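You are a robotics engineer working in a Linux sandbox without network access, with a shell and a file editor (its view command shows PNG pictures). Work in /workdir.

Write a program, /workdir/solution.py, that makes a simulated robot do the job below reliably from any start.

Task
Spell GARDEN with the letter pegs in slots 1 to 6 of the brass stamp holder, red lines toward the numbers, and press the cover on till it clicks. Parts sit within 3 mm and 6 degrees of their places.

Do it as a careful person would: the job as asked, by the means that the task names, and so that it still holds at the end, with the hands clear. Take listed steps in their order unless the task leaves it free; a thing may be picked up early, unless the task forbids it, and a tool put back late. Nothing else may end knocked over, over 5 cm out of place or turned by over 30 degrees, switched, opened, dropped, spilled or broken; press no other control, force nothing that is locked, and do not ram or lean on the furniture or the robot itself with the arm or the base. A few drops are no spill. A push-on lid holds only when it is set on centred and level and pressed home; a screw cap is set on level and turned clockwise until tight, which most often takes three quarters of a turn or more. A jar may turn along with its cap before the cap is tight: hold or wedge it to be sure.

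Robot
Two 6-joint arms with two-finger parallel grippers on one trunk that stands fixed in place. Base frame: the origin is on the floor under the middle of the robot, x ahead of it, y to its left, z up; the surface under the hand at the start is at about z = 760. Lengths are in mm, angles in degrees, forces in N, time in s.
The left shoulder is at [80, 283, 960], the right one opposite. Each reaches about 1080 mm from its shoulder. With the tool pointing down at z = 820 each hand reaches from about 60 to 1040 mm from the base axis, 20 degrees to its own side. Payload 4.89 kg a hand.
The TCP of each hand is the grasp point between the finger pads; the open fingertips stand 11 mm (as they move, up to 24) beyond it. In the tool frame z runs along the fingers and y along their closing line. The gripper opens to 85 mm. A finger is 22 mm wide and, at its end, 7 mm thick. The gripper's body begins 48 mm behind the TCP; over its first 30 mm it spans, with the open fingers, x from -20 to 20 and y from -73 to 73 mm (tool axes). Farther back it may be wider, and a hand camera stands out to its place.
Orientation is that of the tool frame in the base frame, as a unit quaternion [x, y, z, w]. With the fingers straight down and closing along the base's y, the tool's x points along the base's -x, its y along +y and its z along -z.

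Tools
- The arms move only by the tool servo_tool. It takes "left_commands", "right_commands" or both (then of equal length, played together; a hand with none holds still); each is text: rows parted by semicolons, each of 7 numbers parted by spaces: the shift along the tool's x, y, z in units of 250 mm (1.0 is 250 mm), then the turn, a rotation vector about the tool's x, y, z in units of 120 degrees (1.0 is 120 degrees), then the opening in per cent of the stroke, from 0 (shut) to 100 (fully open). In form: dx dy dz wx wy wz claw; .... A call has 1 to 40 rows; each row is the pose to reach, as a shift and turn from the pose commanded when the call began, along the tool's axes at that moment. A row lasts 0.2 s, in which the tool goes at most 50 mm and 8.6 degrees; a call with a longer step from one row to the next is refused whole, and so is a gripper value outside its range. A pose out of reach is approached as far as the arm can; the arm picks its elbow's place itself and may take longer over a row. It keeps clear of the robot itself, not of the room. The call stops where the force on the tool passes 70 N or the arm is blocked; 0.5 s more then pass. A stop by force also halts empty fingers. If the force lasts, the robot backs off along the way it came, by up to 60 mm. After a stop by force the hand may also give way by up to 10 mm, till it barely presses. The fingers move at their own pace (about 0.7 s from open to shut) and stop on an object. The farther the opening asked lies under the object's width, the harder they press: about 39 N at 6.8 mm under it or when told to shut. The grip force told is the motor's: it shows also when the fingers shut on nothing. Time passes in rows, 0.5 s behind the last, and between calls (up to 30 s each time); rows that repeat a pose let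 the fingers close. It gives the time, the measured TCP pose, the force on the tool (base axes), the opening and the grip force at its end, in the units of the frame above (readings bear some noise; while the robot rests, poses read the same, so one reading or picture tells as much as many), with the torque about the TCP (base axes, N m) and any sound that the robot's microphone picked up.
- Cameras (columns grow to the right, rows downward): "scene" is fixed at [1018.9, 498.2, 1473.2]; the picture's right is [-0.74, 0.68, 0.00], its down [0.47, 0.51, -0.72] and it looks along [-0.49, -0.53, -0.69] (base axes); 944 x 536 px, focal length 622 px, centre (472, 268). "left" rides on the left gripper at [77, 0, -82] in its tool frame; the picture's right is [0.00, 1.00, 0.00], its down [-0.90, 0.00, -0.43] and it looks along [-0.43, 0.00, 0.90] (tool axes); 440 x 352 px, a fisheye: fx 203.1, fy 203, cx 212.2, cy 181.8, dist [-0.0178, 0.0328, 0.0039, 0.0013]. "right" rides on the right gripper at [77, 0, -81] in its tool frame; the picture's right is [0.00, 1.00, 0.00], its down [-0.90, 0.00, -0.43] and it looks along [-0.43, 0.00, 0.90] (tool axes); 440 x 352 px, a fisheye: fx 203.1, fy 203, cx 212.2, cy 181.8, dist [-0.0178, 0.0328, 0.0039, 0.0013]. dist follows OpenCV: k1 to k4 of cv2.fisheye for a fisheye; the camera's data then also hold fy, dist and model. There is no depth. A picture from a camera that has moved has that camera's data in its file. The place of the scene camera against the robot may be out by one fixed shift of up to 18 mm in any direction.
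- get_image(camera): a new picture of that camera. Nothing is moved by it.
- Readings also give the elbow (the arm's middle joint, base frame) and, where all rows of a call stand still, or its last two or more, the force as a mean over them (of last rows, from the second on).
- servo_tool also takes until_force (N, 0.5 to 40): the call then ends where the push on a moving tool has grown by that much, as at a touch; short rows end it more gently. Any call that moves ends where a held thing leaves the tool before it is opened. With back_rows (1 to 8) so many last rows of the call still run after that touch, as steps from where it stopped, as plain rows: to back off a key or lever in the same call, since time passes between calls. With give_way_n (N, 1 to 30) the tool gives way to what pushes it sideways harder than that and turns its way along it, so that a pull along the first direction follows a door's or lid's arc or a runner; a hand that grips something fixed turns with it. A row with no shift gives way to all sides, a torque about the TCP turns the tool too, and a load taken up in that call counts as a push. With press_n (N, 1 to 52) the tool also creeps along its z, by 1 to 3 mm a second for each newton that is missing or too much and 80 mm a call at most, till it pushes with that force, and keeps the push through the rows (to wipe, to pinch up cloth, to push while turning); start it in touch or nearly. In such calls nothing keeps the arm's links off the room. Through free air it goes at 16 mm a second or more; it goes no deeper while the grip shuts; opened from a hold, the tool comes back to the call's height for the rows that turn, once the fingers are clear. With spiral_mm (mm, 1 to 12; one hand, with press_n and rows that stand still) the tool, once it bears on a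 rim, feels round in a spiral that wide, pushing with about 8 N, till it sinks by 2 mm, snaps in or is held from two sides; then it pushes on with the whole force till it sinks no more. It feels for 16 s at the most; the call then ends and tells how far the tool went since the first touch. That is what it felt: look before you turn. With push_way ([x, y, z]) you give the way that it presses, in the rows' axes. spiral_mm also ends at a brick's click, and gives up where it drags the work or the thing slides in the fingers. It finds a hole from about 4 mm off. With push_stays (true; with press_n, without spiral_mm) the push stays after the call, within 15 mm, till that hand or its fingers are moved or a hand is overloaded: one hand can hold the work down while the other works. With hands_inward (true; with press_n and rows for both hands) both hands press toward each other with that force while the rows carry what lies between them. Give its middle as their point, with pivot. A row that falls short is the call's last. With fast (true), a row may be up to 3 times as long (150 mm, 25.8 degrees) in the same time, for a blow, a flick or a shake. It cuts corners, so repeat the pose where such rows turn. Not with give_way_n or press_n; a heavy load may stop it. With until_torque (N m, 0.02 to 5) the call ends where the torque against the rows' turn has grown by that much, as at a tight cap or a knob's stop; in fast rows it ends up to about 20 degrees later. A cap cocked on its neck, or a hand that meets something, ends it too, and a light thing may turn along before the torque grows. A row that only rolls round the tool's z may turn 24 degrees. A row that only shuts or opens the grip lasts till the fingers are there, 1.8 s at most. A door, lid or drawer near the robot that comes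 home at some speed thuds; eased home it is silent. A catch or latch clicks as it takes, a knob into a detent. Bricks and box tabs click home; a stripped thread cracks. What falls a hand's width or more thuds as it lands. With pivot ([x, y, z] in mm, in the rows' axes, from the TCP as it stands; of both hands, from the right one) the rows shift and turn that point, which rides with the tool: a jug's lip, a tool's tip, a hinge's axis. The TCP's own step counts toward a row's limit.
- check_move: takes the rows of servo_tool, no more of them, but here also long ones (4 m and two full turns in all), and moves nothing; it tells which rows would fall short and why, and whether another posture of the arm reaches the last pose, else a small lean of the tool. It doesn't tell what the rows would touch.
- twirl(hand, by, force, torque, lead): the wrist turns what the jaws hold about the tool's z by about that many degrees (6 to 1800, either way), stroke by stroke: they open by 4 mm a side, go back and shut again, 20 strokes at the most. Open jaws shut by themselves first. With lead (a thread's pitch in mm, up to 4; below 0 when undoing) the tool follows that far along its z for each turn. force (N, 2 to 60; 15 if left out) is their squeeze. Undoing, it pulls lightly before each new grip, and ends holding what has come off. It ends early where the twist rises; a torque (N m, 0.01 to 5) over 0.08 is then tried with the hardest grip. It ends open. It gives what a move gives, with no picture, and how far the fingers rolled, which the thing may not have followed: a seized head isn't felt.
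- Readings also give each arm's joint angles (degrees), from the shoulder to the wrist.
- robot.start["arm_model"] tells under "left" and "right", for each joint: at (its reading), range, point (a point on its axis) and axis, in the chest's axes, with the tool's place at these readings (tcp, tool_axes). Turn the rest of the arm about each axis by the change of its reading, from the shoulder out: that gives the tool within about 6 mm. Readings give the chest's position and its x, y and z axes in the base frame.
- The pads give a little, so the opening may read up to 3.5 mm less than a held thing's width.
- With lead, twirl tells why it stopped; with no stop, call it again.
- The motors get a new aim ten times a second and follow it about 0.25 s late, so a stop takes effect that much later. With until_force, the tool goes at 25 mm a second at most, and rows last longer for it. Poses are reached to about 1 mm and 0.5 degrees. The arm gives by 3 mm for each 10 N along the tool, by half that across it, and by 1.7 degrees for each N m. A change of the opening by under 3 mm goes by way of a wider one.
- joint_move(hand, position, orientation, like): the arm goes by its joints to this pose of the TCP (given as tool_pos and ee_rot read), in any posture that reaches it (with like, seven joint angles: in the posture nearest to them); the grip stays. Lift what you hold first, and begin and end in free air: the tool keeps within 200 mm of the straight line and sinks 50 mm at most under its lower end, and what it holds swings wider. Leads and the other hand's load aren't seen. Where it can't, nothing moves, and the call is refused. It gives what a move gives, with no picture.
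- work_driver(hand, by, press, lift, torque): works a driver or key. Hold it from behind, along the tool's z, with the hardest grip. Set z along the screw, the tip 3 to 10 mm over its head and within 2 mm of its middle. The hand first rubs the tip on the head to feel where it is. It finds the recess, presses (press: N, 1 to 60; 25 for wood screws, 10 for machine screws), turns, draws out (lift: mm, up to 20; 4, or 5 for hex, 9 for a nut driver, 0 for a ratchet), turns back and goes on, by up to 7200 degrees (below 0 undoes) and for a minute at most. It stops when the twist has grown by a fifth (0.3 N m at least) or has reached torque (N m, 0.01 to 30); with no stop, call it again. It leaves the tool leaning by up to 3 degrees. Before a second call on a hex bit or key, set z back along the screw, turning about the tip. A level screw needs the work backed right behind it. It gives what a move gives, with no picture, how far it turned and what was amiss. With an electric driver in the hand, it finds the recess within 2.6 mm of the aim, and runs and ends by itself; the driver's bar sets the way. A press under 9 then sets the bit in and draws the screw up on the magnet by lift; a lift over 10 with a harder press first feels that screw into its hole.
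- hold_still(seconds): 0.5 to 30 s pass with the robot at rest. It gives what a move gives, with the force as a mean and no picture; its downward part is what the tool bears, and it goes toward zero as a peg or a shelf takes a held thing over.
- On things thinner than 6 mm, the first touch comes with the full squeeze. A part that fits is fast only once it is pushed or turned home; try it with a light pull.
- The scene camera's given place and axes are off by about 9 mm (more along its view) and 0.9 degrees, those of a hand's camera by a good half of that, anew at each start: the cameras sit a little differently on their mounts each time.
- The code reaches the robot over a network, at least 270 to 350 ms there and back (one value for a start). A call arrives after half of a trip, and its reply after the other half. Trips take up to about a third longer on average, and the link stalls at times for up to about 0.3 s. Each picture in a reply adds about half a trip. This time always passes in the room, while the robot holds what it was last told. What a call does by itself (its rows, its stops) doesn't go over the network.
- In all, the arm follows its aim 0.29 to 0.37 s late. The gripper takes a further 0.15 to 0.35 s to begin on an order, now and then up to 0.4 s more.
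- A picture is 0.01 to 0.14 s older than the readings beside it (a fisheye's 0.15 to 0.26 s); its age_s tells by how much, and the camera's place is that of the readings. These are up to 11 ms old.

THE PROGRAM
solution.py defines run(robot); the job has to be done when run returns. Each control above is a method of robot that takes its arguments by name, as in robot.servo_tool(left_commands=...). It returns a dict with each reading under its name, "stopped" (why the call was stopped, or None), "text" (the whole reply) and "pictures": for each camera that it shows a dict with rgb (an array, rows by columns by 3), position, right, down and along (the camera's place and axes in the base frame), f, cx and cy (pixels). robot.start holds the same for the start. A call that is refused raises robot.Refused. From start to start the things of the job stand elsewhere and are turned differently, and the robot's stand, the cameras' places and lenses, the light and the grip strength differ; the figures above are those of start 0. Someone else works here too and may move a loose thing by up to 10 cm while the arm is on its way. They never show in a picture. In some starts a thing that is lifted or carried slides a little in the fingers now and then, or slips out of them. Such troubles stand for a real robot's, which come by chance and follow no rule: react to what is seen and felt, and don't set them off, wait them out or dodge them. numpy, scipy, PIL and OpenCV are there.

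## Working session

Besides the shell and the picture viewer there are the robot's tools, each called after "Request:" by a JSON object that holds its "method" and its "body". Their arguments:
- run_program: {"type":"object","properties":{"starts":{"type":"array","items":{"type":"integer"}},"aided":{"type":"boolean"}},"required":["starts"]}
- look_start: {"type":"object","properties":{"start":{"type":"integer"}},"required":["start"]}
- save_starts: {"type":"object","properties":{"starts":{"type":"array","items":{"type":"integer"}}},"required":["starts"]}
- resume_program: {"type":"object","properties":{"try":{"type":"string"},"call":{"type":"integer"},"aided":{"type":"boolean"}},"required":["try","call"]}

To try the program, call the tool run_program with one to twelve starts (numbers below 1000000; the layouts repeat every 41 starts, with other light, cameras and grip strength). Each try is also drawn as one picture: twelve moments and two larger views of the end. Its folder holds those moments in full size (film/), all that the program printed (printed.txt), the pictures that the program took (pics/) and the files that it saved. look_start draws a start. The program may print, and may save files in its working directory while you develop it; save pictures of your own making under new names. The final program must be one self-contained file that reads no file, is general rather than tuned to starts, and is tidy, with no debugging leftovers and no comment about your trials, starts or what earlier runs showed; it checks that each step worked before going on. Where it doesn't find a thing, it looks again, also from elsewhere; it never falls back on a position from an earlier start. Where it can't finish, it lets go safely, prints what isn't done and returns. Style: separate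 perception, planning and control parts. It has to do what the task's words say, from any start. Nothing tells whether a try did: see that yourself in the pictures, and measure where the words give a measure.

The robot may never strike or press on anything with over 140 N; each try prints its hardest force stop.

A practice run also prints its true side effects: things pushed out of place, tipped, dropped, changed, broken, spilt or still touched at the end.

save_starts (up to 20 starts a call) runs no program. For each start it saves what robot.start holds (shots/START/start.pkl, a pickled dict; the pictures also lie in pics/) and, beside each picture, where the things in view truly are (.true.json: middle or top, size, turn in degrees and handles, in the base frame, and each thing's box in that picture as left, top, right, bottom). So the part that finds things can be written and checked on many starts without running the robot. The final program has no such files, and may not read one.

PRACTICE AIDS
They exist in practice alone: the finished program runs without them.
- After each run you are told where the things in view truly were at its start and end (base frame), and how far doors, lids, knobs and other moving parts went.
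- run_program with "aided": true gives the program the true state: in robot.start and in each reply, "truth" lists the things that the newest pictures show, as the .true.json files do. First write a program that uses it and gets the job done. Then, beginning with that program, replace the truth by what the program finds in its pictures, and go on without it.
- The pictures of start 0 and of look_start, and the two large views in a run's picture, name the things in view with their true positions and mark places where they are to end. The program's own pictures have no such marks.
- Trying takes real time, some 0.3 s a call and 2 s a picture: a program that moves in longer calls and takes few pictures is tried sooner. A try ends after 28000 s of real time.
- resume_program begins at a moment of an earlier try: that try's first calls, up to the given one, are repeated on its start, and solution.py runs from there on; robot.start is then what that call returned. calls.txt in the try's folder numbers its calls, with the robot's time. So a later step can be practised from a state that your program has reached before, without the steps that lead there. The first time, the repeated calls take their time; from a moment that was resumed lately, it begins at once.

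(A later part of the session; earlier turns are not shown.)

Request:
{"method": "run_program", "body": {"starts": [3024,3025,3026,3027,3028,3029,3030,3031,3032,3033,3034,3035]}}

```text
start 3024: the program ran to its end; ended at 557 s after 223 calls; force stops 0; side effects: none; picture: runs/057_start3024/film.png
truly, at the start (base frame, mm): stamp holder middle [698.0, 103.0, 777.0], turned 173.0 degrees; letter g peg middle [659.0, 254.0, 786.0], turned -59.0 degrees; letter a peg middle [795.0, 451.0, 770.0], turned 11.0 degrees; letter r peg middle [743.0, -208.0, 786.0], turned -18.0 degrees; letter d peg middle [624.0, 365.0, 786.0], turned -166.0 degrees; letter e peg middle [671.0, 423.0, 786.0], turned -6.0 degrees; letter n peg middle [700.0, -191.0, 786.0], turned -15.0 degrees; clear cover middle [614.0, -39.0, 789.0], turned 163.0 degrees; letter b peg middle [610.0, -109.0, 786.0], turned 87.0 degrees; second letter board middle [664.0, -115.0, 764.0], turned -96.0 degrees; letter t peg middle [674.0, 356.0, 786.0], turned 3.0 degrees; letter s peg middle [741.0, 332.0, 786.0], turned -176.0 degrees; first letter board middle [683.0, 325.0, 764.0], turned -81.0 degrees; square acrylic block middle [852.0, -72.0, 770.0], turned -77.0 degrees; long lettering stamp middle [852.0, -72.0, 764.0], turned 103.0 degrees; ink pad lid middle [914.0, -178.0, 766.0], turned -4.0 degrees
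truly, at the end (base frame, mm): stamp holder middle [640.0, 69.0, 777.0], turned 174.0 degrees; letter g peg middle [694.0, 61.0, 779.0], turned 174.0 degrees; letter a peg middle [672.0, 63.0, 779.0], turned 174.0 degrees; letter r peg middle [650.0, 66.0, 779.0], turned 174.0 degrees; letter d peg middle [628.0, 68.0, 779.0], turned 174.0 degrees; letter e peg middle [606.0, 70.0, 779.0], turned 174.0 degrees; letter n peg middle [584.0, 72.0, 779.0], turned 174.0 degrees; clear cover middle [639.0, 66.0, 805.0], turned 174.0 degrees; letter t peg middle [674.0, 356.0, 786.0], turned 3.0 degrees; first letter board middle [683.0, 325.0, 764.0], turned -81.0 degrees; letter s peg middle [741.0, 332.0, 786.0], turned -176.0 degrees; white tag middle [840.0, -510.0, 760.0], turned -96.0 degrees
truly, parts that move: heat tool switch slides from 0 (shut) to 12 (open) mm: 0 at the start, 0 to 0 on the way, 0 at the end
GARDEN is set and the cover has clicked on.

start 3025: the program ran to its end; ended at 532 s after 216 calls; force stops 0; side effects: none; picture: runs/057_start3025/film.png
truly, at the start (base frame, mm): stamp holder middle [694.0, 20.0, 777.0], turned -63.0 degrees; letter g peg middle [600.0, 414.0, 773.0], turned 2.0 degrees; letter a peg middle [597.0, 216.0, 786.0], turned 86.0 degrees; letter r peg middle [699.0, -145.0, 786.0], turned -72.0 degrees; letter d peg middle [764.0, 155.0, 778.0], turned 61.0 degrees; letter e peg middle [794.0, 307.0, 778.0], turned -73.0 degrees; letter n peg middle [657.0, -300.0, 786.0], turned 105.0 degrees; clear cover middle [710.0, -263.0, 789.0], turned -93.0 degrees; letter t peg middle [675.0, 311.0, 786.0], turned -1.0 degrees; letter b peg middle [611.0, -211.0, 786.0], turned 87.0 degrees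; letter s peg middle [741.0, 283.0, 786.0], turned -180.0 degrees; first letter board middle [683.0, 280.0, 764.0], turned -85.0 degrees; second letter board middle [665.0, -216.0, 764.0], turned -96.0 degrees; square acrylic block middle [852.0, -122.0, 770.0], turned -77.0 degrees; long lettering stamp middle [852.0, -122.0, 764.0], turned 103.0 degrees; ink pad lid middle [914.0, -228.0, 766.0], turned -4.0 degrees
truly, at the end (base frame, mm): stamp holder middle [694.0, 21.0, 777.0], turned -63.0 degrees; letter g peg middle [672.0, 71.0, 779.0], turned -63.0 degrees; letter a peg middle [682.0, 51.0, 779.0], turned -63.0 degrees; letter r peg middle [692.0, 31.0, 779.0], turned -63.0 degrees; letter d peg middle [702.0, 12.0, 779.0], turned -63.0 degrees; letter e peg middle [712.0, -8.0, 779.0], turned -63.0 degrees; letter n peg middle [722.0, -27.0, 779.0], turned -64.0 degrees; clear cover middle [697.0, 22.0, 805.0], turned -63.0 degrees; letter t peg middle [675.0, 311.0, 786.0], turned -1.0 degrees; first letter board middle [683.0, 280.0, 764.0], turned -85.0 degrees; letter b peg middle [611.0, -211.0, 786.0], turned 87.0 degrees; letter s peg middle [741.0, 283.0, 786.0], turned -180.0 degrees; white tag middle [840.0, -560.0, 760.0], turned -96.0 degrees; second letter board middle [665.0, -216.0, 764.0], turned -96.0 degrees
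truly, parts that move: heat tool switch slides from 0 (shut) to 12 (open) mm: 0 at the start, 0 to 0 on the way, 0 at the end
set_letter: the left hand lost what it held
set_letter: the left hand lost what it held
set_letter: the peg is not where it was
GARDEN is set and the cover has clicked on.

start 3026: the program ran to its end; ended at 535 s after 213 calls; force stops 0; side effects: none; picture: runs/057_start3026/film.png
truly, at the start (base frame, mm): stamp holder middle [652.0, 79.0, 777.0], turned -33.0 degrees; letter g peg middle [554.0, 249.0, 786.0], turned -10.0 degrees; letter a peg middle [530.0, 346.0, 786.0], turned -177.0 degrees; letter r peg middle [625.0, -301.0, 770.0], turned -102.0 degrees; letter d peg middle [646.0, 403.0, 786.0], turned -1.0 degrees; letter e peg middle [750.0, 361.0, 771.0], turned 180.0 degrees; letter n peg middle [624.0, -50.0, 786.0], turned 172.0 degrees; clear cover middle [570.0, -195.0, 789.0], turned 174.0 degrees; letter t peg middle [614.0, 354.0, 786.0], turned -13.0 degrees; letter s peg middle [672.0, 312.0, 786.0], turned 168.0 degrees; first letter board middle [615.0, 321.0, 764.0], turned -97.0 degrees; letter b peg middle [575.0, -140.0, 786.0], turned 93.0 degrees; second letter board middle [630.0, -140.0, 764.0], turned -90.0 degrees; square acrylic block middle [802.0, -72.0, 770.0], turned -77.0 degrees; long lettering stamp middle [802.0, -72.0, 764.0], turned 103.0 degrees
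truly, at the end (base frame, mm): stamp holder middle [653.0, 79.0, 777.0], turned -33.0 degrees; letter g peg middle [608.0, 112.0, 779.0], turned -33.0 degrees; letter a peg middle [627.0, 100.0, 779.0], turned -33.0 degrees; letter r peg middle [645.0, 88.0, 779.0], turned -33.0 degrees; letter d peg middle [664.0, 75.0, 779.0], turned -33.0 degrees; letter e peg middle [682.0, 63.0, 779.0], turned -33.0 degrees; letter n peg middle [701.0, 52.0, 779.0], turned -33.0 degrees; clear cover middle [654.0, 82.0, 805.0], turned 147.0 degrees; letter t peg middle [614.0, 354.0, 786.0], turned -13.0 degrees; first letter board middle [615.0, 321.0, 764.0], turned -97.0 degrees; letter s peg middle [672.0, 312.0, 786.0], turned 168.0 degrees; white tag middle [790.0, -510.0, 760.0], turned -96.0 degrees; letter b peg middle [575.0, -140.0, 786.0], turned 93.0 degrees; heat tool switch middle [910.0, -521.0, 820.0], slid to 0.0 (shut 0.0, open 12.0)
truly, parts that move: heat tool switch slides from 0 (shut) to 12 (open) mm: 0 at the start, 0 to 0 on the way, 0 at the end
GARDEN is set and the cover has clicked on.

start 3027: the program ran to its end; ended at 409 s after 170 calls; force stops 0; side effects: none; picture: runs/057_start3027/film.png
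truly, at the start (base frame, mm): stamp holder middle [675.0, 147.0, 777.0], turned -83.0 degrees; letter g peg middle [578.0, 276.0, 786.0], turned 108.0 degrees; letter a peg middle [589.0, 343.0, 786.0], turned 131.0 degrees; letter r peg middle [575.0, 6.0, 786.0], turned -97.0 degrees; letter d peg middle [729.0, 457.0, 786.0], turned -160.0 degrees; letter e peg middle [656.0, 287.0, 786.0], turned -179.0 degrees; letter n peg middle [728.0, -118.0, 786.0], turned 146.0 degrees; clear cover middle [568.0, -203.0, 789.0], turned 123.0 degrees; letter b peg middle [575.0, -90.0, 786.0], turned 93.0 degrees; letter t peg middle [626.0, 402.0, 786.0], turned -10.0 degrees; first letter board middle [629.0, 370.0, 764.0], turned -94.0 degrees; second letter board middle [630.0, -90.0, 764.0], turned -90.0 degrees; letter s peg middle [687.0, 364.0, 786.0], turned 171.0 degrees; square acrylic block middle [802.0, -22.0, 770.0], turned -77.0 degrees; long lettering stamp middle [802.0, -22.0, 764.0], turned 103.0 degrees; ink pad lid middle [864.0, -128.0, 766.0], turned -4.0 degrees
truly, at the end (base frame, mm): stamp holder middle [675.0, 147.0, 777.0], turned -83.0 degrees; letter g peg middle [672.0, 202.0, 779.0], turned -84.0 degrees; letter a peg middle [675.0, 180.0, 779.0], turned -83.0 degrees; letter r peg middle [677.0, 158.0, 779.0], turned -83.0 degrees; letter d peg middle [680.0, 136.0, 779.0], turned -83.0 degrees; letter e peg middle [682.0, 115.0, 779.0], turned -83.0 degrees; letter n peg middle [685.0, 93.0, 779.0], turned -84.0 degrees; clear cover middle [678.0, 147.0, 805.0], turned 97.0 degrees; letter t peg middle [626.0, 402.0, 786.0], turned -10.0 degrees; first letter board middle [629.0, 370.0, 764.0], turned -94.0 degrees; letter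 s peg middle [687.0, 364.0, 786.0], turned 171.0 degrees; white tag middle [790.0, -460.0, 760.0], turned -96.0 degrees; heat tool switch middle [910.0, -471.0, 820.0], slid to 0.0 (shut 0.0, open 12.0)
truly, parts that move: heat tool switch slides from 0 (shut) to 12 (open) mm: 0 at the start, 0 to 0 on the way, 0 at the end
GARDEN is set and the cover has clicked on.

start 3028: the program ran to its end; ended at 478 s after 193 calls; force stops 0; side effects: none; picture: runs/057_start3028/film.png
truly, at the start (base frame, mm): stamp holder middle [625.0, 6.0, 777.0], turned -172.0 degrees; letter g peg middle [519.0, 232.0, 786.0], turned 124.0 degrees; letter a peg middle [529.0, 349.0, 786.0], turned -5.0 degrees; letter r peg middle [607.0, -122.0, 786.0], turned -166.0 degrees; letter d peg middle [703.0, 217.0, 786.0], turned -178.0 degrees; letter e peg middle [568.0, 300.0, 786.0], turned 57.0 degrees; letter n peg middle [533.0, -246.0, 786.0], turned 66.0 degrees; clear cover middle [682.0, -146.0, 789.0], turned 104.0 degrees; letter b peg middle [572.0, -194.0, 786.0], turned 92.0 degrees; second letter board middle [627.0, -195.0, 764.0], turned -91.0 degrees; square acrylic block middle [802.0, -122.0, 770.0], turned -77.0 degrees; long lettering stamp middle [802.0, -122.0, 764.0], turned 103.0 degrees; letter t peg middle [622.0, 349.0, 786.0], turned -14.0 degrees; letter s peg middle [680.0, 307.0, 786.0], turned 167.0 degrees; ink pad lid middle [864.0, -228.0, 766.0], turned -4.0 degrees; first letter board middle [623.0, 317.0, 764.0], turned -98.0 degrees
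truly, at the end (base frame, mm): stamp holder middle [625.0, 6.0, 777.0], turned -172.0 degrees; letter g peg middle [680.0, 11.0, 779.0], turned -173.0 degrees; letter a peg middle [658.0, 7.0, 779.0], turned -172.0 degrees; letter r peg middle [636.0, 4.0, 779.0], turned -172.0 degrees; letter d peg middle [615.0, 1.0, 779.0], turned -172.0 degrees; letter e peg middle [593.0, -2.0, 779.0], turned -172.0 degrees; letter n peg middle [571.0, -5.0, 779.0], turned -172.0 degrees; clear cover middle [625.0, 3.0, 805.0], turned -172.0 degrees; letter t peg middle [622.0, 349.0, 786.0], turned -14.0 degrees; first letter board middle [623.0, 317.0, 764.0], turned -98.0 degrees; letter s peg middle [680.0, 307.0, 786.0], turned 167.0 degrees; white tag middle [790.0, -560.0, 760.0], turned -96.0 degrees; letter b peg middle [572.0, -194.0, 786.0], turned 92.0 degrees; second letter board middle [627.0, -195.0, 764.0], turned -91.0 degrees; heat tool switch middle [910.0, -571.0, 820.0], slid to 0.0 (shut 0.0, open 12.0)
truly, parts that move: heat tool switch slides from 0 (shut) to 12 (open) mm: 0 at the start, 0 to 0 on the way, 0 at the end
set_letter: the left hand lost what it held
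GARDEN is set and the cover has clicked on.

start 3029: the program ran to its end; ended at 459 s after 188 calls; force stops 0; side effects: none; picture: runs/057_start3029/film.png
truly, at the start (base frame, mm): stamp holder middle [630.0, 35.0, 777.0], turned -100.0 degrees; letter g peg middle [713.0, 377.0, 786.0], turned -68.0 degrees; letter a peg middle [568.0, 360.0, 786.0], turned -158.0 degrees; letter r peg middle [603.0, -276.0, 786.0], turned -107.0 degrees; letter d peg middle [637.0, 262.0, 786.0], turned -99.0 degrees; letter e peg middle [697.0, 165.0, 778.0], turned 176.0 degrees; letter n peg middle [624.0, -74.0, 778.0], turned 88.0 degrees; clear cover middle [521.0, -84.0, 785.0], turned 86.0 degrees; letter t peg middle [643.0, 354.0, 786.0], turned -6.0 degrees; letter b peg middle [575.0, -190.0, 786.0], turned 93.0 degrees; letter s peg middle [706.0, 320.0, 786.0], turned 175.0 degrees; first letter board middle [648.0, 322.0, 764.0], turned -90.0 degrees; second letter board middle [630.0, -190.0, 764.0], turned -90.0 degrees; square acrylic block middle [802.0, -122.0, 770.0], turned -77.0 degrees; long lettering stamp middle [802.0, -122.0, 764.0], turned 103.0 degrees
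truly, at the end (base frame, mm): stamp holder middle [630.0, 35.0, 777.0], turned -100.0 degrees; letter g peg middle [643.0, 88.0, 779.0], turned -100.0 degrees; letter a peg middle [639.0, 67.0, 779.0], turned -100.0 degrees; letter r peg middle [635.0, 45.0, 779.0], turned -100.0 degrees; letter d peg middle [632.0, 23.0, 779.0], turned -100.0 degrees; letter e peg middle [628.0, 2.0, 779.0], turned -100.0 degrees; letter n peg middle [624.0, -20.0, 779.0], turned -100.0 degrees; clear cover middle [633.0, 34.0, 805.0], turned 80.0 degrees; letter t peg middle [643.0, 354.0, 786.0], turned -6.0 degrees; first letter board middle [648.0, 322.0, 764.0], turned -90.0 degrees; letter s peg middle [706.0, 320.0, 786.0], turned 175.0 degrees; white tag middle [790.0, -560.0, 760.0], turned -96.0 degrees; letter b peg middle [575.0, -190.0, 786.0], turned 93.0 degrees; second letter board middle [630.0, -190.0, 764.0], turned -90.0 degrees; heat tool switch middle [910.0, -571.0, 820.0], slid to 0.0 (shut 0.0, open 12.0)
truly, parts that move: heat tool switch slides from 0 (shut) to 12 (open) mm: 0 at the start, 0 to 0 on the way, 0 at the end
set_letter: the peg is not where it was
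GARDEN is set and the cover has clicked on.

start 3030: the program ran to its end; ended at 499 s after 203 calls; force stops 0; side effects: none; picture: runs/057_start3030/film.png
truly, at the start (base frame, mm): stamp holder middle [692.0, 81.0, 777.0], turned 45.0 degrees; letter g peg middle [687.0, 244.0, 786.0], turned -114.0 degrees; letter a peg middle [616.0, 244.0, 786.0], turned -5.0 degrees; letter r peg middle [634.0, -175.0, 786.0], turned 98.0 degrees; letter d peg middle [764.0, 415.0, 786.0], turned 82.0 degrees; letter e peg middle [580.0, 359.0, 786.0], turned -22.0 degrees; letter n peg middle [569.0, -276.0, 770.0], turned 78.0 degrees; clear cover middle [685.0, -169.0, 793.0], turned 93.0 degrees; letter b peg middle [583.0, -144.0, 786.0], turned 94.0 degrees; letter t peg middle [673.0, 357.0, 786.0], turned -9.0 degrees; first letter board middle [677.0, 325.0, 764.0], turned -93.0 degrees; second letter board middle [638.0, -143.0, 764.0], turned -89.0 degrees; letter s peg middle [734.0, 320.0, 786.0], turned 172.0 degrees
truly, at the end (base frame, mm): stamp holder middle [691.0, 81.0, 777.0], turned 45.0 degrees; letter g peg middle [650.0, 45.0, 779.0], turned 44.0 degrees; letter a peg middle [666.0, 61.0, 779.0], turned 45.0 degrees; letter r peg middle [681.0, 76.0, 779.0], turned 45.0 degrees; letter d peg middle [697.0, 91.0, 779.0], turned 44.0 degrees; letter e peg middle [713.0, 107.0, 779.0], turned 45.0 degrees; letter n peg middle [728.0, 122.0, 779.0], turned 45.0 degrees; clear cover middle [689.0, 83.0, 805.0], turned 44.0 degrees; letter t peg middle [673.0, 357.0, 786.0], turned -9.0 degrees; first letter board middle [677.0, 325.0, 764.0], turned -93.0 degrees; letter s peg middle [734.0, 320.0, 786.0], turned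 172.0 degrees; white tag middle [840.0, -510.0, 760.0], turned -96.0 degrees; letter b peg middle [583.0, -144.0, 786.0], turned 94.0 degrees
truly, parts that move: heat tool switch slides from 0 (shut) to 12 (open) mm: 0 at the start, 0 to 0 on the way, 0 at the end
GARDEN is set and the cover has clicked on.

start 3031: the program ran to its end; ended at 570 s after 224 calls; force stops 0; side effects: none; picture: runs/057_start3031/film.png
truly, at the start (base frame, mm): stamp holder middle [698.0, 66.0, 777.0], turned 154.0 degrees; letter g peg middle [626.0, 216.0, 786.0], turned 24.0 degrees; letter a peg middle [760.0, 152.0, 770.0], turned -83.0 degrees; letter r peg middle [596.0, -105.0, 786.0], turned 93.0 degrees; letter d peg middle [596.0, 318.0, 786.0], turned -19.0 degrees; letter e peg middle [676.0, 212.0, 786.0], turned 81.0 degrees; letter n peg middle [829.0, -254.0, 773.0], turned 72.0 degrees; clear cover middle [589.0, -303.0, 789.0], turned 87.0 degrees; letter t peg middle [646.0, 315.0, 786.0], turned 6.0 degrees; letter b peg middle [625.0, -190.0, 786.0], turned 93.0 degrees; second letter board middle [680.0, -190.0, 764.0], turned -90.0 degrees; letter s peg middle [715.0, 295.0, 786.0], turned -173.0 degrees; first letter board middle [658.0, 285.0, 764.0], turned -78.0 degrees; square acrylic block middle [852.0, -122.0, 770.0], turned -77.0 degrees; long lettering stamp middle [852.0, -122.0, 764.0], turned 103.0 degrees; ink pad lid middle [914.0, -228.0, 766.0], turned -4.0 degrees
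truly, at the end (base frame, mm): stamp holder middle [698.0, 65.0, 777.0], turned 154.0 degrees; letter g peg middle [746.0, 39.0, 779.0], turned 154.0 degrees; letter a peg middle [726.0, 48.0, 779.0], turned 154.0 degrees; letter r peg middle [706.0, 58.0, 779.0], turned 154.0 degrees; letter d peg middle [686.0, 68.0, 779.0], turned 154.0 degrees; letter e peg middle [667.0, 77.0, 779.0], turned 154.0 degrees; letter n peg middle [647.0, 87.0, 779.0], turned 154.0 degrees; clear cover middle [697.0, 63.0, 805.0], turned 154.0 degrees; letter t peg middle [646.0, 315.0, 786.0], turned 6.0 degrees; first letter board middle [658.0, 285.0, 764.0], turned -78.0 degrees; letter s peg middle [715.0, 295.0, 786.0], turned -173.0 degrees; white tag middle [840.0, -560.0, 760.0], turned -96.0 degrees; letter b peg middle [625.0, -190.0, 786.0], turned 93.0 degrees; second letter board middle [680.0, -190.0, 764.0], turned -90.0 degrees
truly, parts that move: heat tool switch slides from 0 (shut) to 12 (open) mm: 0 at the start, 0 to 0 on the way, 0 at the end
set_letter: the peg is not where it was
GARDEN is set and the cover has clicked on.

start 3032: the program ran to its end; ended at 989 s after 377 calls; force stops 0; side effects: none; picture: runs/057_start3032/film.png
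truly, at the start (base frame, mm): stamp holder middle [690.0, 56.0, 777.0], turned -105.0 degrees; letter g peg middle [587.0, 340.0, 786.0], turned -11.0 degrees; letter a peg middle [749.0, 306.0, 786.0], turned 104.0 degrees; letter r peg middle [681.0, -54.0, 770.0], turned -109.0 degrees; letter d peg middle [785.0, 186.0, 778.0], turned 75.0 degrees; letter e peg middle [684.0, 349.0, 786.0], turned -123.0 degrees; letter n peg middle [693.0, -339.0, 773.0], turned -11.0 degrees; clear cover middle [712.0, -197.0, 793.0], turned -96.0 degrees; letter t peg middle [645.0, 302.0, 786.0], turned -9.0 degrees; letter b peg middle [612.0, -188.0, 786.0], turned 87.0 degrees; first letter board middle [649.0, 270.0, 764.0], turned -93.0 degrees; letter s peg middle [706.0, 265.0, 786.0], turned 172.0 degrees; second letter board middle [667.0, -193.0, 764.0], turned -96.0 degrees; square acrylic block middle [852.0, -122.0, 770.0], turned -77.0 degrees; long lettering stamp middle [852.0, -122.0, 764.0], turned 103.0 degrees
truly, at the end (base frame, mm): stamp holder middle [690.0, 57.0, 777.0], turned -105.0 degrees; letter g peg middle [707.0, 109.0, 779.0], turned -106.0 degrees; letter a peg middle [702.0, 87.0, 779.0], turned -106.0 degrees; letter r peg middle [696.0, 66.0, 779.0], turned -106.0 degrees; letter d peg middle [690.0, 45.0, 779.0], turned -106.0 degrees; letter e peg middle [684.0, 24.0, 779.0], turned -105.0 degrees; letter n peg middle [678.0, 3.0, 779.0], turned -105.0 degrees; clear cover middle [693.0, 56.0, 805.0], turned -105.0 degrees; letter t peg middle [645.0, 302.0, 786.0], turned -9.0 degrees; first letter board middle [649.0, 270.0, 764.0], turned -93.0 degrees; letter s peg middle [706.0, 265.0, 786.0], turned 172.0 degrees; white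 tag middle [840.0, -560.0, 760.0], turned -96.0 degrees; letter b peg middle [612.0, -188.0, 786.0], turned 87.0 degrees; second letter board middle [667.0, -193.0, 764.0], turned -96.0 degrees
truly, parts that move: heat tool switch slides from 0 (shut) to 12 (open) mm: 0 at the start, 0 to 0 on the way, 0 at the end
set_letter: the left hand lost what it held
set_letter: the left hand lost what it held
set_letter: the left hand lost what it held
GARDEN is set and the cover has clicked on.

start 3033: the program ran to its end; ended at 802 s after 301 calls; force stops 0; side effects: none; picture: runs/057_start3033/film.png
truly, at the start (base frame, mm): stamp holder middle [657.0, -6.0, 777.0], turned -58.0 degrees; letter g peg middle [729.0, 292.0, 786.0], turned 55.0 degrees; letter a peg middle [581.0, 288.0, 786.0], turned 101.0 degrees; letter r peg middle [594.0, -386.0, 770.0], turned -99.0 degrees; letter d peg middle [638.0, 145.0, 786.0], turned 139.0 degrees; letter e peg middle [741.0, 204.0, 770.0], turned -179.0 degrees; letter n peg middle [752.0, -305.0, 770.0], turned -11.0 degrees; clear cover middle [630.0, -264.0, 793.0], turned 88.0 degrees; letter b peg middle [552.0, -230.0, 786.0], turned 89.0 degrees; second letter board middle [607.0, -234.0, 764.0], turned -94.0 degrees; letter t peg middle [622.0, 255.0, 786.0], turned -20.0 degrees; letter s peg middle [675.0, 207.0, 786.0], turned 161.0 degrees; first letter board middle [619.0, 223.0, 764.0], turned -104.0 degrees; square acrylic block middle [802.0, -172.0, 770.0], turned -77.0 degrees; long lettering stamp middle [802.0, -172.0, 764.0], turned 103.0 degrees; ink pad lid middle [864.0, -278.0, 766.0], turned -4.0 degrees
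truly, at the end (base frame, mm): stamp holder middle [657.0, -6.0, 777.0], turned -58.0 degrees; letter g peg middle [630.0, 42.0, 779.0], turned -58.0 degrees; letter a peg middle [642.0, 23.0, 779.0], turned -58.0 degrees; letter r peg middle [653.0, 5.0, 779.0], turned -57.0 degrees; letter d peg middle [665.0, -14.0, 779.0], turned -58.0 degrees; letter e peg middle [677.0, -33.0, 779.0], turned -58.0 degrees; letter n peg middle [688.0, -51.0, 779.0], turned -58.0 degrees; clear cover middle [659.0, -4.0, 805.0], turned 122.0 degrees; letter t peg middle [622.0, 255.0, 786.0], turned -20.0 degrees; letter b peg middle [552.0, -230.0, 786.0], turned 89.0 degrees; white tag middle [790.0, -610.0, 760.0], turned -96.0 degrees; second letter board middle [607.0, -234.0, 764.0], turned -94.0 degrees; first letter board middle [619.0, 223.0, 764.0], turned -104.0 degrees; letter s peg middle [675.0, 207.0, 786.0], turned 161.0 degrees; heat tool switch middle [910.0, -621.0, 820.0], slid to 0.0 (shut 0.0, open 12.0)
truly, parts that move: heat tool switch slides from 0 (shut) to 12 (open) mm: 0 at the start, 0 to 0 on the way, 0 at the end
set_letter: the peg is not where it was
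set_letter: the left hand lost what it held
set_letter: the left hand lost what it held
GARDEN is set and the cover has clicked on.

start 3034: the program ran to its end; ended at 705 s after 273 calls; force stops 0; side effects: none; picture: runs/057_start3034/film.png
truly, at the start (base frame, mm): stamp holder middle [720.0, -21.0, 777.0], turned -105.0 degrees; letter g peg middle [828.0, 206.0, 773.0], turned -172.0 degrees; letter a peg middle [733.0, 104.0, 770.0], turned 60.0 degrees; letter r peg middle [641.0, -420.0, 778.0], turned 174.0 degrees; letter d peg middle [647.0, 323.0, 786.0], turned 104.0 degrees; letter e peg middle [628.0, 158.0, 786.0], turned -81.0 degrees; letter n peg middle [623.0, -198.0, 786.0], turned -52.0 degrees; clear cover middle [713.0, -245.0, 793.0], turned -93.0 degrees; letter t peg middle [671.0, 269.0, 786.0], turned 3.0 degrees; letter b peg middle [613.0, -240.0, 786.0], turned 90.0 degrees; first letter board middle [681.0, 238.0, 764.0], turned -81.0 degrees; letter s peg middle [738.0, 245.0, 786.0], turned -176.0 degrees; second letter board middle [668.0, -243.0, 764.0], turned -93.0 degrees; square acrylic block middle [852.0, -172.0, 770.0], turned -77.0 degrees; long lettering stamp middle [852.0, -172.0, 764.0], turned 103.0 degrees; ink pad lid middle [914.0, -278.0, 766.0], turned -4.0 degrees
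truly, at the end (base frame, mm): stamp holder middle [632.0, -4.0, 777.0], turned -101.0 degrees; letter g peg middle [646.0, 50.0, 779.0], turned -102.0 degrees; letter a peg middle [641.0, 28.0, 779.0], turned -102.0 degrees; letter r peg middle [637.0, 6.0, 779.0], turned -102.0 degrees; letter d peg middle [633.0, -15.0, 779.0], turned -102.0 degrees; letter e peg middle [628.0, -37.0, 779.0], turned -101.0 degrees; letter n peg middle [624.0, -58.0, 779.0], turned -102.0 degrees; clear cover middle [635.0, -4.0, 805.0], turned -101.0 degrees; letter t peg middle [671.0, 269.0, 786.0], turned 3.0 degrees; letter b peg middle [613.0, -240.0, 786.0], turned 90.0 degrees; second letter board middle [668.0, -243.0, 764.0], turned -93.0 degrees; first letter board middle [681.0, 238.0, 764.0], turned -81.0 degrees; white tag middle [840.0, -610.0, 760.0], turned -96.0 degrees; letter s peg middle [738.0, 245.0, 786.0], turned -176.0 degrees
truly, parts that move: heat tool switch slides from 0 (shut) to 12 (open) mm: 0 at the start, 0 to 0 on the way, 0 at the end
GARDEN is set and the cover has clicked on.

start 3035: the program ran to its end; ended at 410 s after 170 calls; force stops 0; side effects: none; picture: runs/057_start3035/film.png
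truly, at the start (base frame, mm): stamp holder middle [626.0, 8.0, 777.0], turned 173.0 degrees; letter g peg middle [587.0, 297.0, 786.0], turned 111.0 degrees; letter a peg middle [548.0, 264.0, 786.0], turned -88.0 degrees; letter r peg middle [537.0, -250.0, 786.0], turned -9.0 degrees; letter d peg middle [551.0, 146.0, 786.0], turned 0.0 degrees; letter e peg middle [677.0, 303.0, 786.0], turned 103.0 degrees; letter n peg middle [725.0, -266.0, 786.0], turned -143.0 degrees; clear cover middle [597.0, -353.0, 789.0], turned 156.0 degrees; letter t peg middle [621.0, 234.0, 786.0], turned -1.0 degrees; letter b peg middle [575.0, -240.0, 786.0], turned 93.0 degrees; first letter board middle [628.0, 203.0, 764.0], turned -85.0 degrees; letter s peg middle [686.0, 205.0, 786.0], turned 180.0 degrees; second letter board middle [630.0, -240.0, 764.0], turned -90.0 degrees; square acrylic block middle [802.0, -172.0, 770.0], turned -77.0 degrees; long lettering stamp middle [802.0, -172.0, 764.0], turned 103.0 degrees
truly, at the end (base frame, mm): stamp holder middle [626.0, 8.0, 777.0], turned 173.0 degrees; letter g peg middle [680.0, -1.0, 779.0], turned 173.0 degrees; letter a peg middle [658.0, 1.0, 779.0], turned 173.0 degrees; letter r peg middle [637.0, 4.0, 779.0], turned 173.0 degrees; letter d peg middle [615.0, 7.0, 779.0], turned 173.0 degrees; letter e peg middle [593.0, 10.0, 779.0], turned 173.0 degrees; letter n peg middle [571.0, 12.0, 779.0], turned 173.0 degrees; clear cover middle [626.0, 5.0, 805.0], turned 173.0 degrees; letter b peg middle [575.0, -240.0, 786.0], turned 93.0 degrees; white tag middle [790.0, -610.0, 760.0], turned -96.0 degrees; letter t peg middle [621.0, 234.0, 786.0], turned -1.0 degrees; second letter board middle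 [630.0, -240.0, 764.0], turned -90.0 degrees; first letter board middle [628.0, 203.0, 764.0], turned -85.0 degrees; letter s peg middle [686.0, 205.0, 786.0], turned 180.0 degrees; heat tool switch middle [910.0, -621.0, 820.0], slid to 0.0 (shut 0.0, open 12.0)
truly, parts that move: heat tool switch slides from 0 (shut) to 12 (open) mm: 0 at the start, 0 to 0 on the way, 0 at the end
GARDEN is set and the cover has clicked on.
```

```bash
cd /workdir && cat measure.py; head -2 tmp/end_050.txt; cat > tmp/end_057.txt <<'E'
3024 640 69 174  694 61 779 174  672 63 779 174  650 66 779 174  628 68 779 174  606 70 779 174  584 72 779 174  639 66 805 174
3025 694 21 -63  672 71 779 -63  682 51 779 -63  692 31 779 -63  702 12 779 -63  712 -8 779 -63  722 -27 779 -64  697 22 805 -63
3026 653 79 -33  608 112 779 -33  627 100 779 -33  645 88 779 -33  664 75 779 -33  682 63 779 -33  701 52 779 -33  654 82 805 147
3027 675 147 -83  672 202 779 -84  675 180 779 -83  677 158 779 -83  680 136 779 -83  682 115 779 -83  685 93 779 -84  678 147 805 97
3028 625 6 -172  680 11 779 -173  658 7 779 -172  636 4 779 -172  615 1 779 -172  593 -2 779 -172  571 -5 779 -172  625 3 805 -172
3029 630 35 -100  643 88 779 -100  639 67 779 -100  635 45 779 -100  632 23 779 -100  628 2 779 -100  624 -20 779 -100  633 34 805 80
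3030 691 81 45  650 45 779 44  666 61 779 45  681 76 779 45  697 91 779 44  713 107 779 45  728 122 779 45  689 83 805 44
3031 698 65 154  746 39 779 154  726 48 779 154  706 58 779 154  686 68 779 154  667 77 779 154  647 87 779 154  697 63 805 154
3032 690 57 -105  707 109 779 -106  702 87 779 -106  696 66 779 -106  690 45 779 -106  684 24 779 -105  678 3 779 -105  693 56 805 -105
3033 657 -6 -58  630 42 779 -58  642 23 779 -58  653 5 779 -57  665 -14 779 -58  677 -33 779 -58  688 -51 779 -58  659 -4 805 122
3034 632 -4 -101  646 50 779 -102  641 28 779 -102  637 6 779 -102  633 -15 779 -102  628 -37 779 -101  624 -58 779 -102  635 -4 805 -101
3035 626 8 173  680 -1 779 173  658 1 779 173  637 4 779 173  615 7 779 173  593 10 779 173  571 12 779 173  626 5 805 173
E
python measure.py < tmp/end_057.txt || python measure.py tmp/end_057.txt
```

```text
"""stdin rows: start hx hy hyaw | 6 x (x y z yaw) | cover x y z yaw"""
import sys,numpy as np
for line in sys.stdin:
    v=np.array(line.split(),float)
    if not len(v): continue
    s,(hx,hy,ha),P,c=v[0],v[1:4],v[4:28].reshape(6,4),v[28:]
    a=np.radians(ha); x=np.array([np.cos(a),np.sin(a)]); y=np.array([-x[1],x[0]]); o=np.array([hx,hy])+3*y
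    e=max(np.hypot(*(P[i,:2]-o-x*(i-2.5)*22)) for i in range(6)); z=abs(P[:,2]-779).max(); t=abs((P[:,3]-ha+180)%360-180).max()
    ce=np.hypot(*(c[:2]-o)); ct=abs((c[3]-ha+90)%180-90)
    print(int(s),'pegs %.1f mm dz %.0f %.0f deg | cover %.1f mm z %.0f %.0f deg'%(e,z,t,ce,c[2],ct),'OK' if max(e,z,ce)<3 and max(t,ct)<6 and c[2]<807 else 'FAIL')
3000 682 -79 52 646 -120 779 53 660 -103 779 52 673 -85 779 53 687 -68 779 53 700 -51 779 52 714 -33 779 53 680 -77 805 -127
3001 652 179 34 605 151 779 34 623 164 779 34 642 176 779 34 660 188 779 34 678 200 779 33 696 213 779 34 651 182 805 34
3024 pegs 1.3 mm dz 0 0 deg | cover 0.7 mm z 805 0 deg OK
3025 pegs 1.2 mm dz 0 1 deg | cover 0.5 mm z 805 0 deg OK
3026 pegs 0.7 mm dz 0 0 deg | cover 0.8 mm z 805 0 deg OK
3027 pegs 1.1 mm dz 0 1 deg | cover 0.4 mm z 805 0 deg OK
3028 pegs 0.7 mm dz 0 1 deg | cover 0.4 mm z 805 0 deg OK
3029 pegs 1.2 mm dz 0 0 deg | cover 0.5 mm z 805 0 deg OK
3030 pegs 1.3 mm dz 0 1 deg | cover 0.2 mm z 805 1 deg OK
3031 pegs 1.2 mm dz 0 0 deg | cover 0.8 mm z 805 0 deg OK
3032 pegs 1.2 mm dz 0 1 deg | cover 0.2 mm z 805 0 deg OK
3033 pegs 0.7 mm dz 0 1 deg | cover 0.7 mm z 805 0 deg OK
3034 pegs 0.8 mm dz 0 1 deg | cover 0.6 mm z 805 0 deg OK
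3035 pegs 1.0 mm dz 0 0 deg | cover 0.4 mm z 805 0 deg OK
```

View /workdir/runs/057_start3032/film.png

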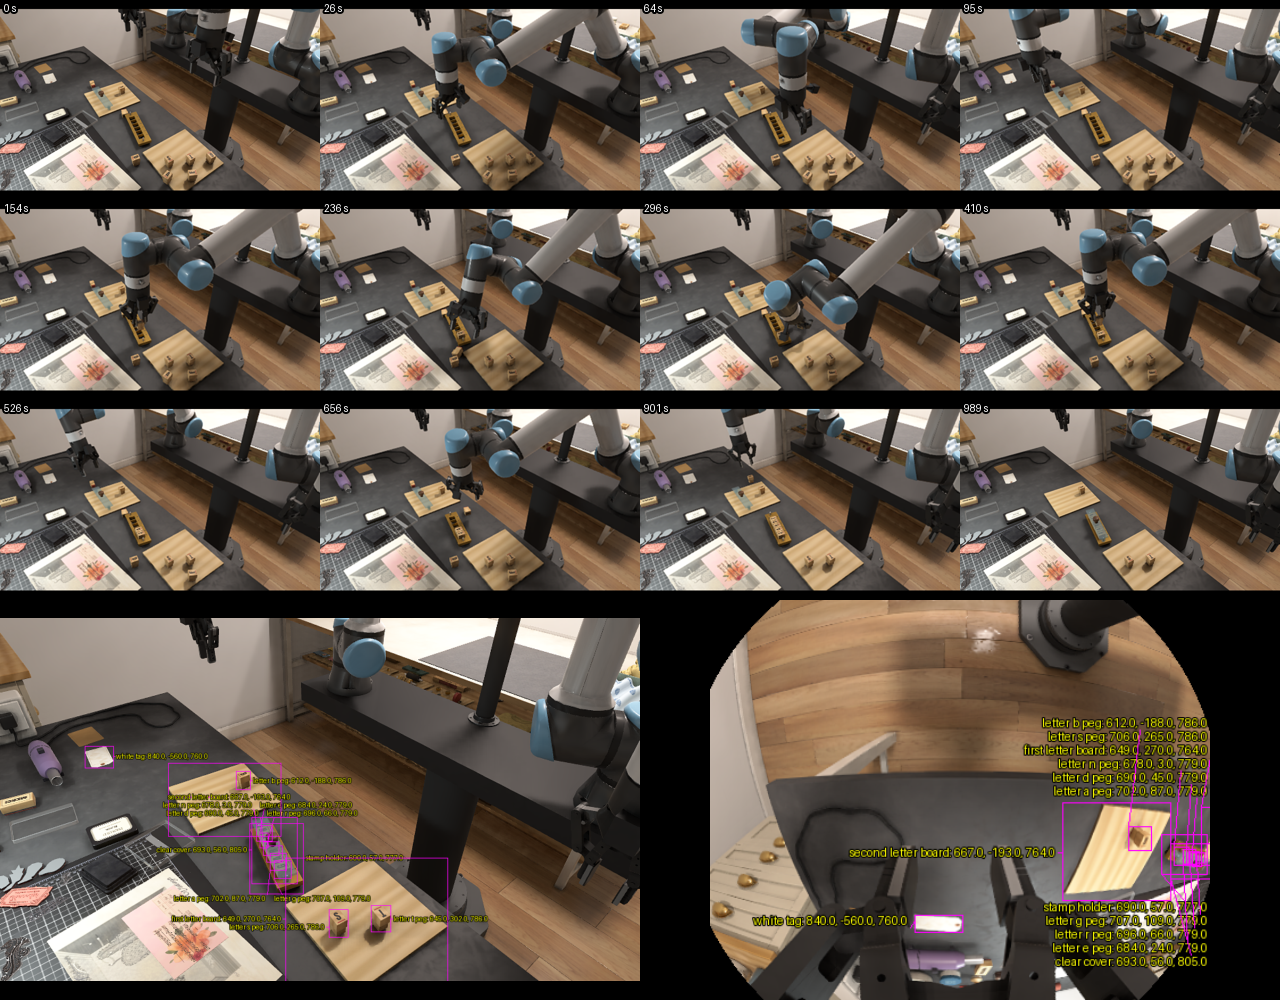

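View /workdir/runs/057_start3034/film.png

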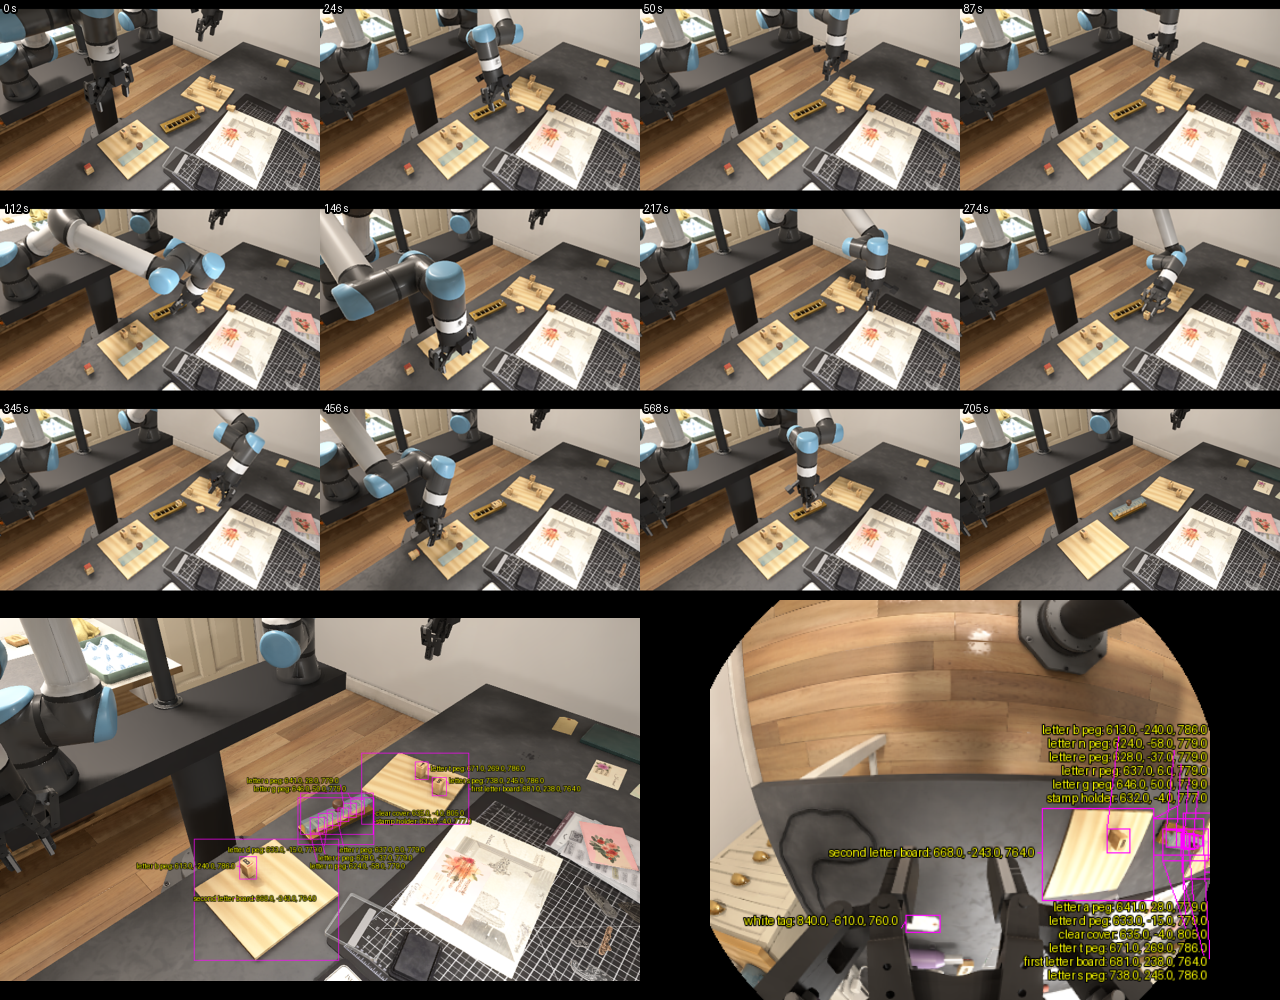

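```bash
cd /workdir && python tmp/drops.py 03 04 05 2>/dev/null | cut -c1-190 | tail -120
```

```text
030_start106 217.8 real [644. -38. 881.] a: low 8 tilt 0 -> (630.0, 109.0, 786.0) tilt 0 d=147
030_start78 197.6 real [638. 172. 882.] a: low 0 tilt 0 -> (636.0, 183.0, 778.0) tilt 0 d=11
031_start112 241.8 real [727. 149. 883.] a: low 8 tilt 0 -> (705.0, 244.0, 786.0) tilt 0 d=97
031_start113 296.8 real [590.  41. 855.] a: low 0 tilt 90 -> (556.0, 35.0, 770.0) tilt 90 d=34
031_start113 447.8 real [666. 180. 883.] d: low 8 tilt 0 -> (630.0, 340.0, 786.0) tilt 0 d=164
031_start116 387.5 real [ 579. -175.  882.] cover: low 0 tilt 0 -> (569.0, -199.0, 785.0) tilt 0 d=26
031_start116 549.6 real [601. 137. 883.] a: low 1 tilt 1 -> (674.0, 180.0, 779.0) tilt 0 d=85 | cover: low 66 tilt 4 -> (625.0, 137.0, 777.0) tilt 99 d=24
031_start122 552.4 real [ 706. -213.  881.] n: low 0 tilt 90 -> (723.0, -306.0, 770.0) tilt 90 d=95
032_start123 480.3 real [ 617. -312.  863.] r: low 73 tilt 45 -> (624.0, -266.0, 781.0) tilt 90 d=46 | b: low 8 tilt 0 -> (612.0, -240.0, 786.0) tilt 0 d=72
032_start123 1644.0 real [ 635. -158.  882.] r: low 8 tilt 90 -> (592.0, -280.0, 778.0) tilt 90 d=130
032_start124 209.7 real [605. -77. 882.] r: low 8 tilt 1 -> (595.0, -109.0, 778.0) tilt 0 d=33
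032_start124 306.6 real [588.  10. 866.] e: low 0 tilt 0 -> (610.0, 70.0, 778.0) tilt 0 d=65
032_start125 216.1 real [579.  10. 882.] r: low 0 tilt 180 -> (628.0, 0.0, 778.0) tilt 180 d=50
032_start131 426.4 real [ 621. -184.  883.] n: low 0 tilt 0 -> (607.0, -269.0, 778.0) tilt 0 d=86
047_start139 154.1 real [593.  66. 881.] g: low 8 tilt 1 -> (483.0, -77.0, 773.0) tilt 90 d=181
047_start146 421.2 real [ 672. -162.  887.] cover: low 0 tilt 3 -> (684.0, -305.0, 789.0) tilt 3 d=143
054_start3013 985.9 real [622. 296. 864.] e: low 71 tilt 24 -> (608.0, 272.0, 773.0) tilt 71 d=28
055_start150 209.6 inj [641.  47. 882.] a: low 8 tilt 0 -> (610.0, 180.0, 786.0) tilt 0 d=136
055_start150 347.5 inj [ 576. -386.  882.] r: low 0 tilt 90 -> (556.0, -364.0, 770.0) tilt 90 d=30
055_start150 505.4 real [570. 101. 883.] e: low 8 tilt 0 -> (529.0, 283.0, 786.0) tilt 0 d=186
055_start150 745.6 inj [625. -15. 892.] cover: low 0 tilt 3 -> (647.0, -134.0, 789.0) tilt 3 d=121
055_start152 335.7 inj [ 561. -233.  882.] n: low 8 tilt 0 -> (543.0, -258.0, 786.0) tilt 0 d=31
055_start153 267.8 inj [709.  88. 881.] r: low 8 tilt 1 -> (687.0, 34.0, 778.0) tilt 0 d=59
055_start153 350.0 inj [595. 459. 882.] d: low 0 tilt 90 -> (589.0, 437.0, 773.0) tilt 90 d=23
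055_start153 440.4 inj [694.  95. 882.] d: low 5 tilt 82 -> (658.0, 279.0, 781.0) tilt 82 d=188
055_start153 669.6 inj [708. 102. 890.] cover: low -13 tilt 143 -> (689.0, 166.0, 785.0) tilt 143 d=66
055_start154 153.9 inj [687. 204. 881.] g: low 0 tilt 90 -> (720.0, 153.0, 773.0) tilt 90 d=61
055_start154 248.7 inj [670. 129. 882.] g: low 0 tilt 180 -> (759.0, 164.0, 778.0) tilt 180 d=95
055_start154 420.1 inj [625. 292. 855.] a: low 8 tilt 90 -> (616.0, 301.0, 778.0) tilt 90 d=12
055_start154 635.8 real [677. -72. 882.] n: low 8 tilt 0 -> (690.0, -131.0, 786.0) tilt 0 d=61
055_start154 733.6 inj [700. 101. 890.] cover: low -7 tilt 116 -> (694.0, 61.0, 780.0) tilt 116 d=41
055_start155 365.3 inj [692.  93. 882.] d: low 0 tilt 0 -> (708.0, 105.0, 778.0) tilt 0 d=20
055_start155 459.7 inj [ 652. -249.  882.] n: low 8 tilt 0 -> (656.0, -290.0, 786.0) tilt 0 d=41
055_start155 549.5 inj [ 685. -189.  885.] cover: low 0 tilt 3 -> (709.0, -261.0, 789.0) tilt 3 d=76
055_start156 360.8 inj [654. 363. 882.] d: low 8 tilt 1 -> (622.0, 408.0, 778.0) tilt 90 d=55
055_start156 401.2 inj [595. 393. 882.] d: low 8 tilt 90 -> (-182.0, 278.0, 13.0) tilt 90 d=785
055_start156 804.5 inj [610. 250. 883.] e: low 8 tilt 89 -> (632.0, 311.0, 778.0) tilt 90 d=65
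055_start157 153.6 inj [607. 253. 882.] g: low 8 tilt 1 -> (544.0, 85.0, 770.0) tilt 90 d=180
055_start157 411.5 inj [559. 102. 882.] g: low 0 tilt 90 -> (578.0, 31.0, 770.0) tilt 90 d=74 | r: low 8 tilt 0 -> (575.0, 1.0, 786.0) tilt 0 d=102
055_start157 479.6 inj [586.  38. 881.] g: low 0 tilt 90 -> (591.0, 58.0, 770.0) tilt 90 d=21 | r: low 8 tilt 0 -> (576.0, -1.0, 786.0) tilt 0 d=40
055_start157 525.2 real [609.  56. 858.] g: low 0 tilt 90 -> (490.0, 122.0, 770.0) tilt 90 d=136
056_start158 153.6 inj [680.   8. 873.] g: low 0 tilt 90 -> (716.0, 91.0, 770.0) tilt 90 d=91
056_start158 209.6 inj [608.  76. 855.] g: low 0 tilt 90 -> (600.0, 81.0, 770.0) tilt 90 d=9
056_start158 504.1 inj [626.   1. 894.] cover: low 20 tilt 0 -> (631.0, -8.0, 805.0) tilt 0 d=10
056_start159 352.9 inj [626. -40. 883.] n: low 8 tilt 1 -> (636.0, -77.0, 777.0) tilt 68 d=39
056_start159 426.9 inj [623. -21. 869.] n: low 8 tilt 1 -> (624.0, -20.0, 779.0) tilt 0 d=2
056_start159 488.1 inj [576. -22. 883.] cover: low 0 tilt 0 -> (521.0, -82.0, 785.0) tilt 0 d=81
056_start160 191.3 inj [630. 205. 882.] a: low 0 tilt 90 -> (586.0, 192.0, 770.0) tilt 90 d=46
056_start160 312.0 inj [683.  77. 882.] r: low 0 tilt 0 -> (667.0, -7.0, 778.0) tilt 0 d=86
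056_start160 417.4 inj [596. 330. 882.] e: low 8 tilt 0 -> (585.0, 352.0, 786.0) tilt 0 d=25
056_start160 609.8 inj [ 685. -126.  884.] 
056_start161 155.6 real [670. 153. 882.] g: low 8 tilt 0 -> (636.0, 200.0, 786.0) tilt 0 d=58
056_start161 276.8 inj [598.  43. 882.] a: low 0 tilt 90 -> (613.0, -19.0, 770.0) tilt 90 d=64
056_start161 469.1 inj [621. 252. 883.] d: low 8 tilt 0 -> (609.0, 285.0, 786.0) tilt 0 d=35
056_start161 530.1 inj [686.  68. 870.] d: low 70 tilt 0 -> (685.0, 69.0, 790.0) tilt 12 d=1
056_start161 743.4 real [671. -58. 882.] n: low -760 tilt 88 -> (389.0, 10.0, 13.0) tilt 82 d=290
056_start162 280.9 real [603.   8. 807.] r: low 56 tilt 109 -> (594.0, -39.0, 770.0) tilt 90 d=48
056_start162 392.3 inj [618.  13. 882.] r: low 0 tilt 0 -> (596.0, -3.0, 778.0) tilt 0 d=27
056_start162 423.1 inj [616.  13. 882.] r: low 0 tilt 1 -> (595.0, -3.0, 778.0) tilt 0 d=26
056_start162 461.6 inj [696.  64. 882.] r: low 20 tilt 0 -> (673.0, 51.0, 798.0) tilt 0 d=26
056_start163 154.0 inj [699. 216. 882.] g: low 8 tilt 0 -> (709.0, 242.0, 786.0) tilt 0 d=28
056_start163 213.4 inj [591. 247. 882.] a: low 8 tilt 0 -> (583.0, 283.0, 786.0) tilt 0 d=37
056_start163 351.3 inj [ 591. -408.  881.] r: low 0 tilt 90 -> (611.0, -390.0, 773.0) tilt 90 d=27
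056_start163 423.1 real [ 633. -291.  882.] r: low 0 tilt 0 -> (559.0, -483.0, 773.0) tilt 90 d=206
056_start163 740.2 real [649.  52. 882.] e: low 0 tilt 90 -> (666.0, 93.0, 776.0) tilt 90 d=44
056_start163 1052.6 inj [650. -90. 887.] cover: low 8 tilt 0 -> (632.0, -213.0, 793.0) tilt 0 d=124
056_start164 188.8 inj [607.  82. 853.] g: low 0 tilt 90 -> (579.0, 73.0, 770.0) tilt 90 d=29
056_start164 288.2 inj [590.  65. 882.] g: low 0 tilt 90 -> (560.0, 145.0, 773.0) tilt 82 d=86
056_start164 421.9 inj [661.  66. 882.] a: low 0 tilt 90 -> (724.0, 111.0, 770.0) tilt 90 d=77
056_start164 1013.1 inj [726. -23. 890.] cover: low -15 tilt 146 -> (791.0, -130.0, 785.0) tilt 146 d=125
056_start166 150.2 inj [660. 178. 882.] g: low 8 tilt 90 -> (653.0, 260.0, 778.0) tilt 90 d=82
056_start166 462.4 inj [602. -56. 881.] e: low 0 tilt 90 -> (651.0, -41.0, 770.0) tilt 90 d=52
056_start166 540.0 inj [670.  51. 870.] e: low 72 tilt 0 -> (666.0, 46.0, 798.0) tilt 0 d=7
056_start167 156.6 inj [611. 143. 881.] g: low 8 tilt 1 -> (574.0, 151.0, 770.0) tilt 90 d=38
056_start167 310.1 inj [640. 201. 882.] g: low 8 tilt 90 -> (538.0, 109.0, 770.0) tilt 90 d=137
056_start167 456.8 inj [603.  74. 881.] g: low 72 tilt 0 -> (529.0, 74.0, 770.0) tilt 90 d=74
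056_start167 949.7 inj [632.  54. 890.] cover: low 20 tilt 0 -> (632.0, 35.0, 805.0) tilt 0 d=20
056_start184 328.3 inj [557. -99. 881.] r: low 0 tilt 1 -> (544.0, -101.0, 778.0) tilt 0 d=13
056_start184 561.5 inj [703. -75. 886.] cover: low -18 tilt 133 -> (657.0, -133.0, 783.0) tilt 133 d=74
```

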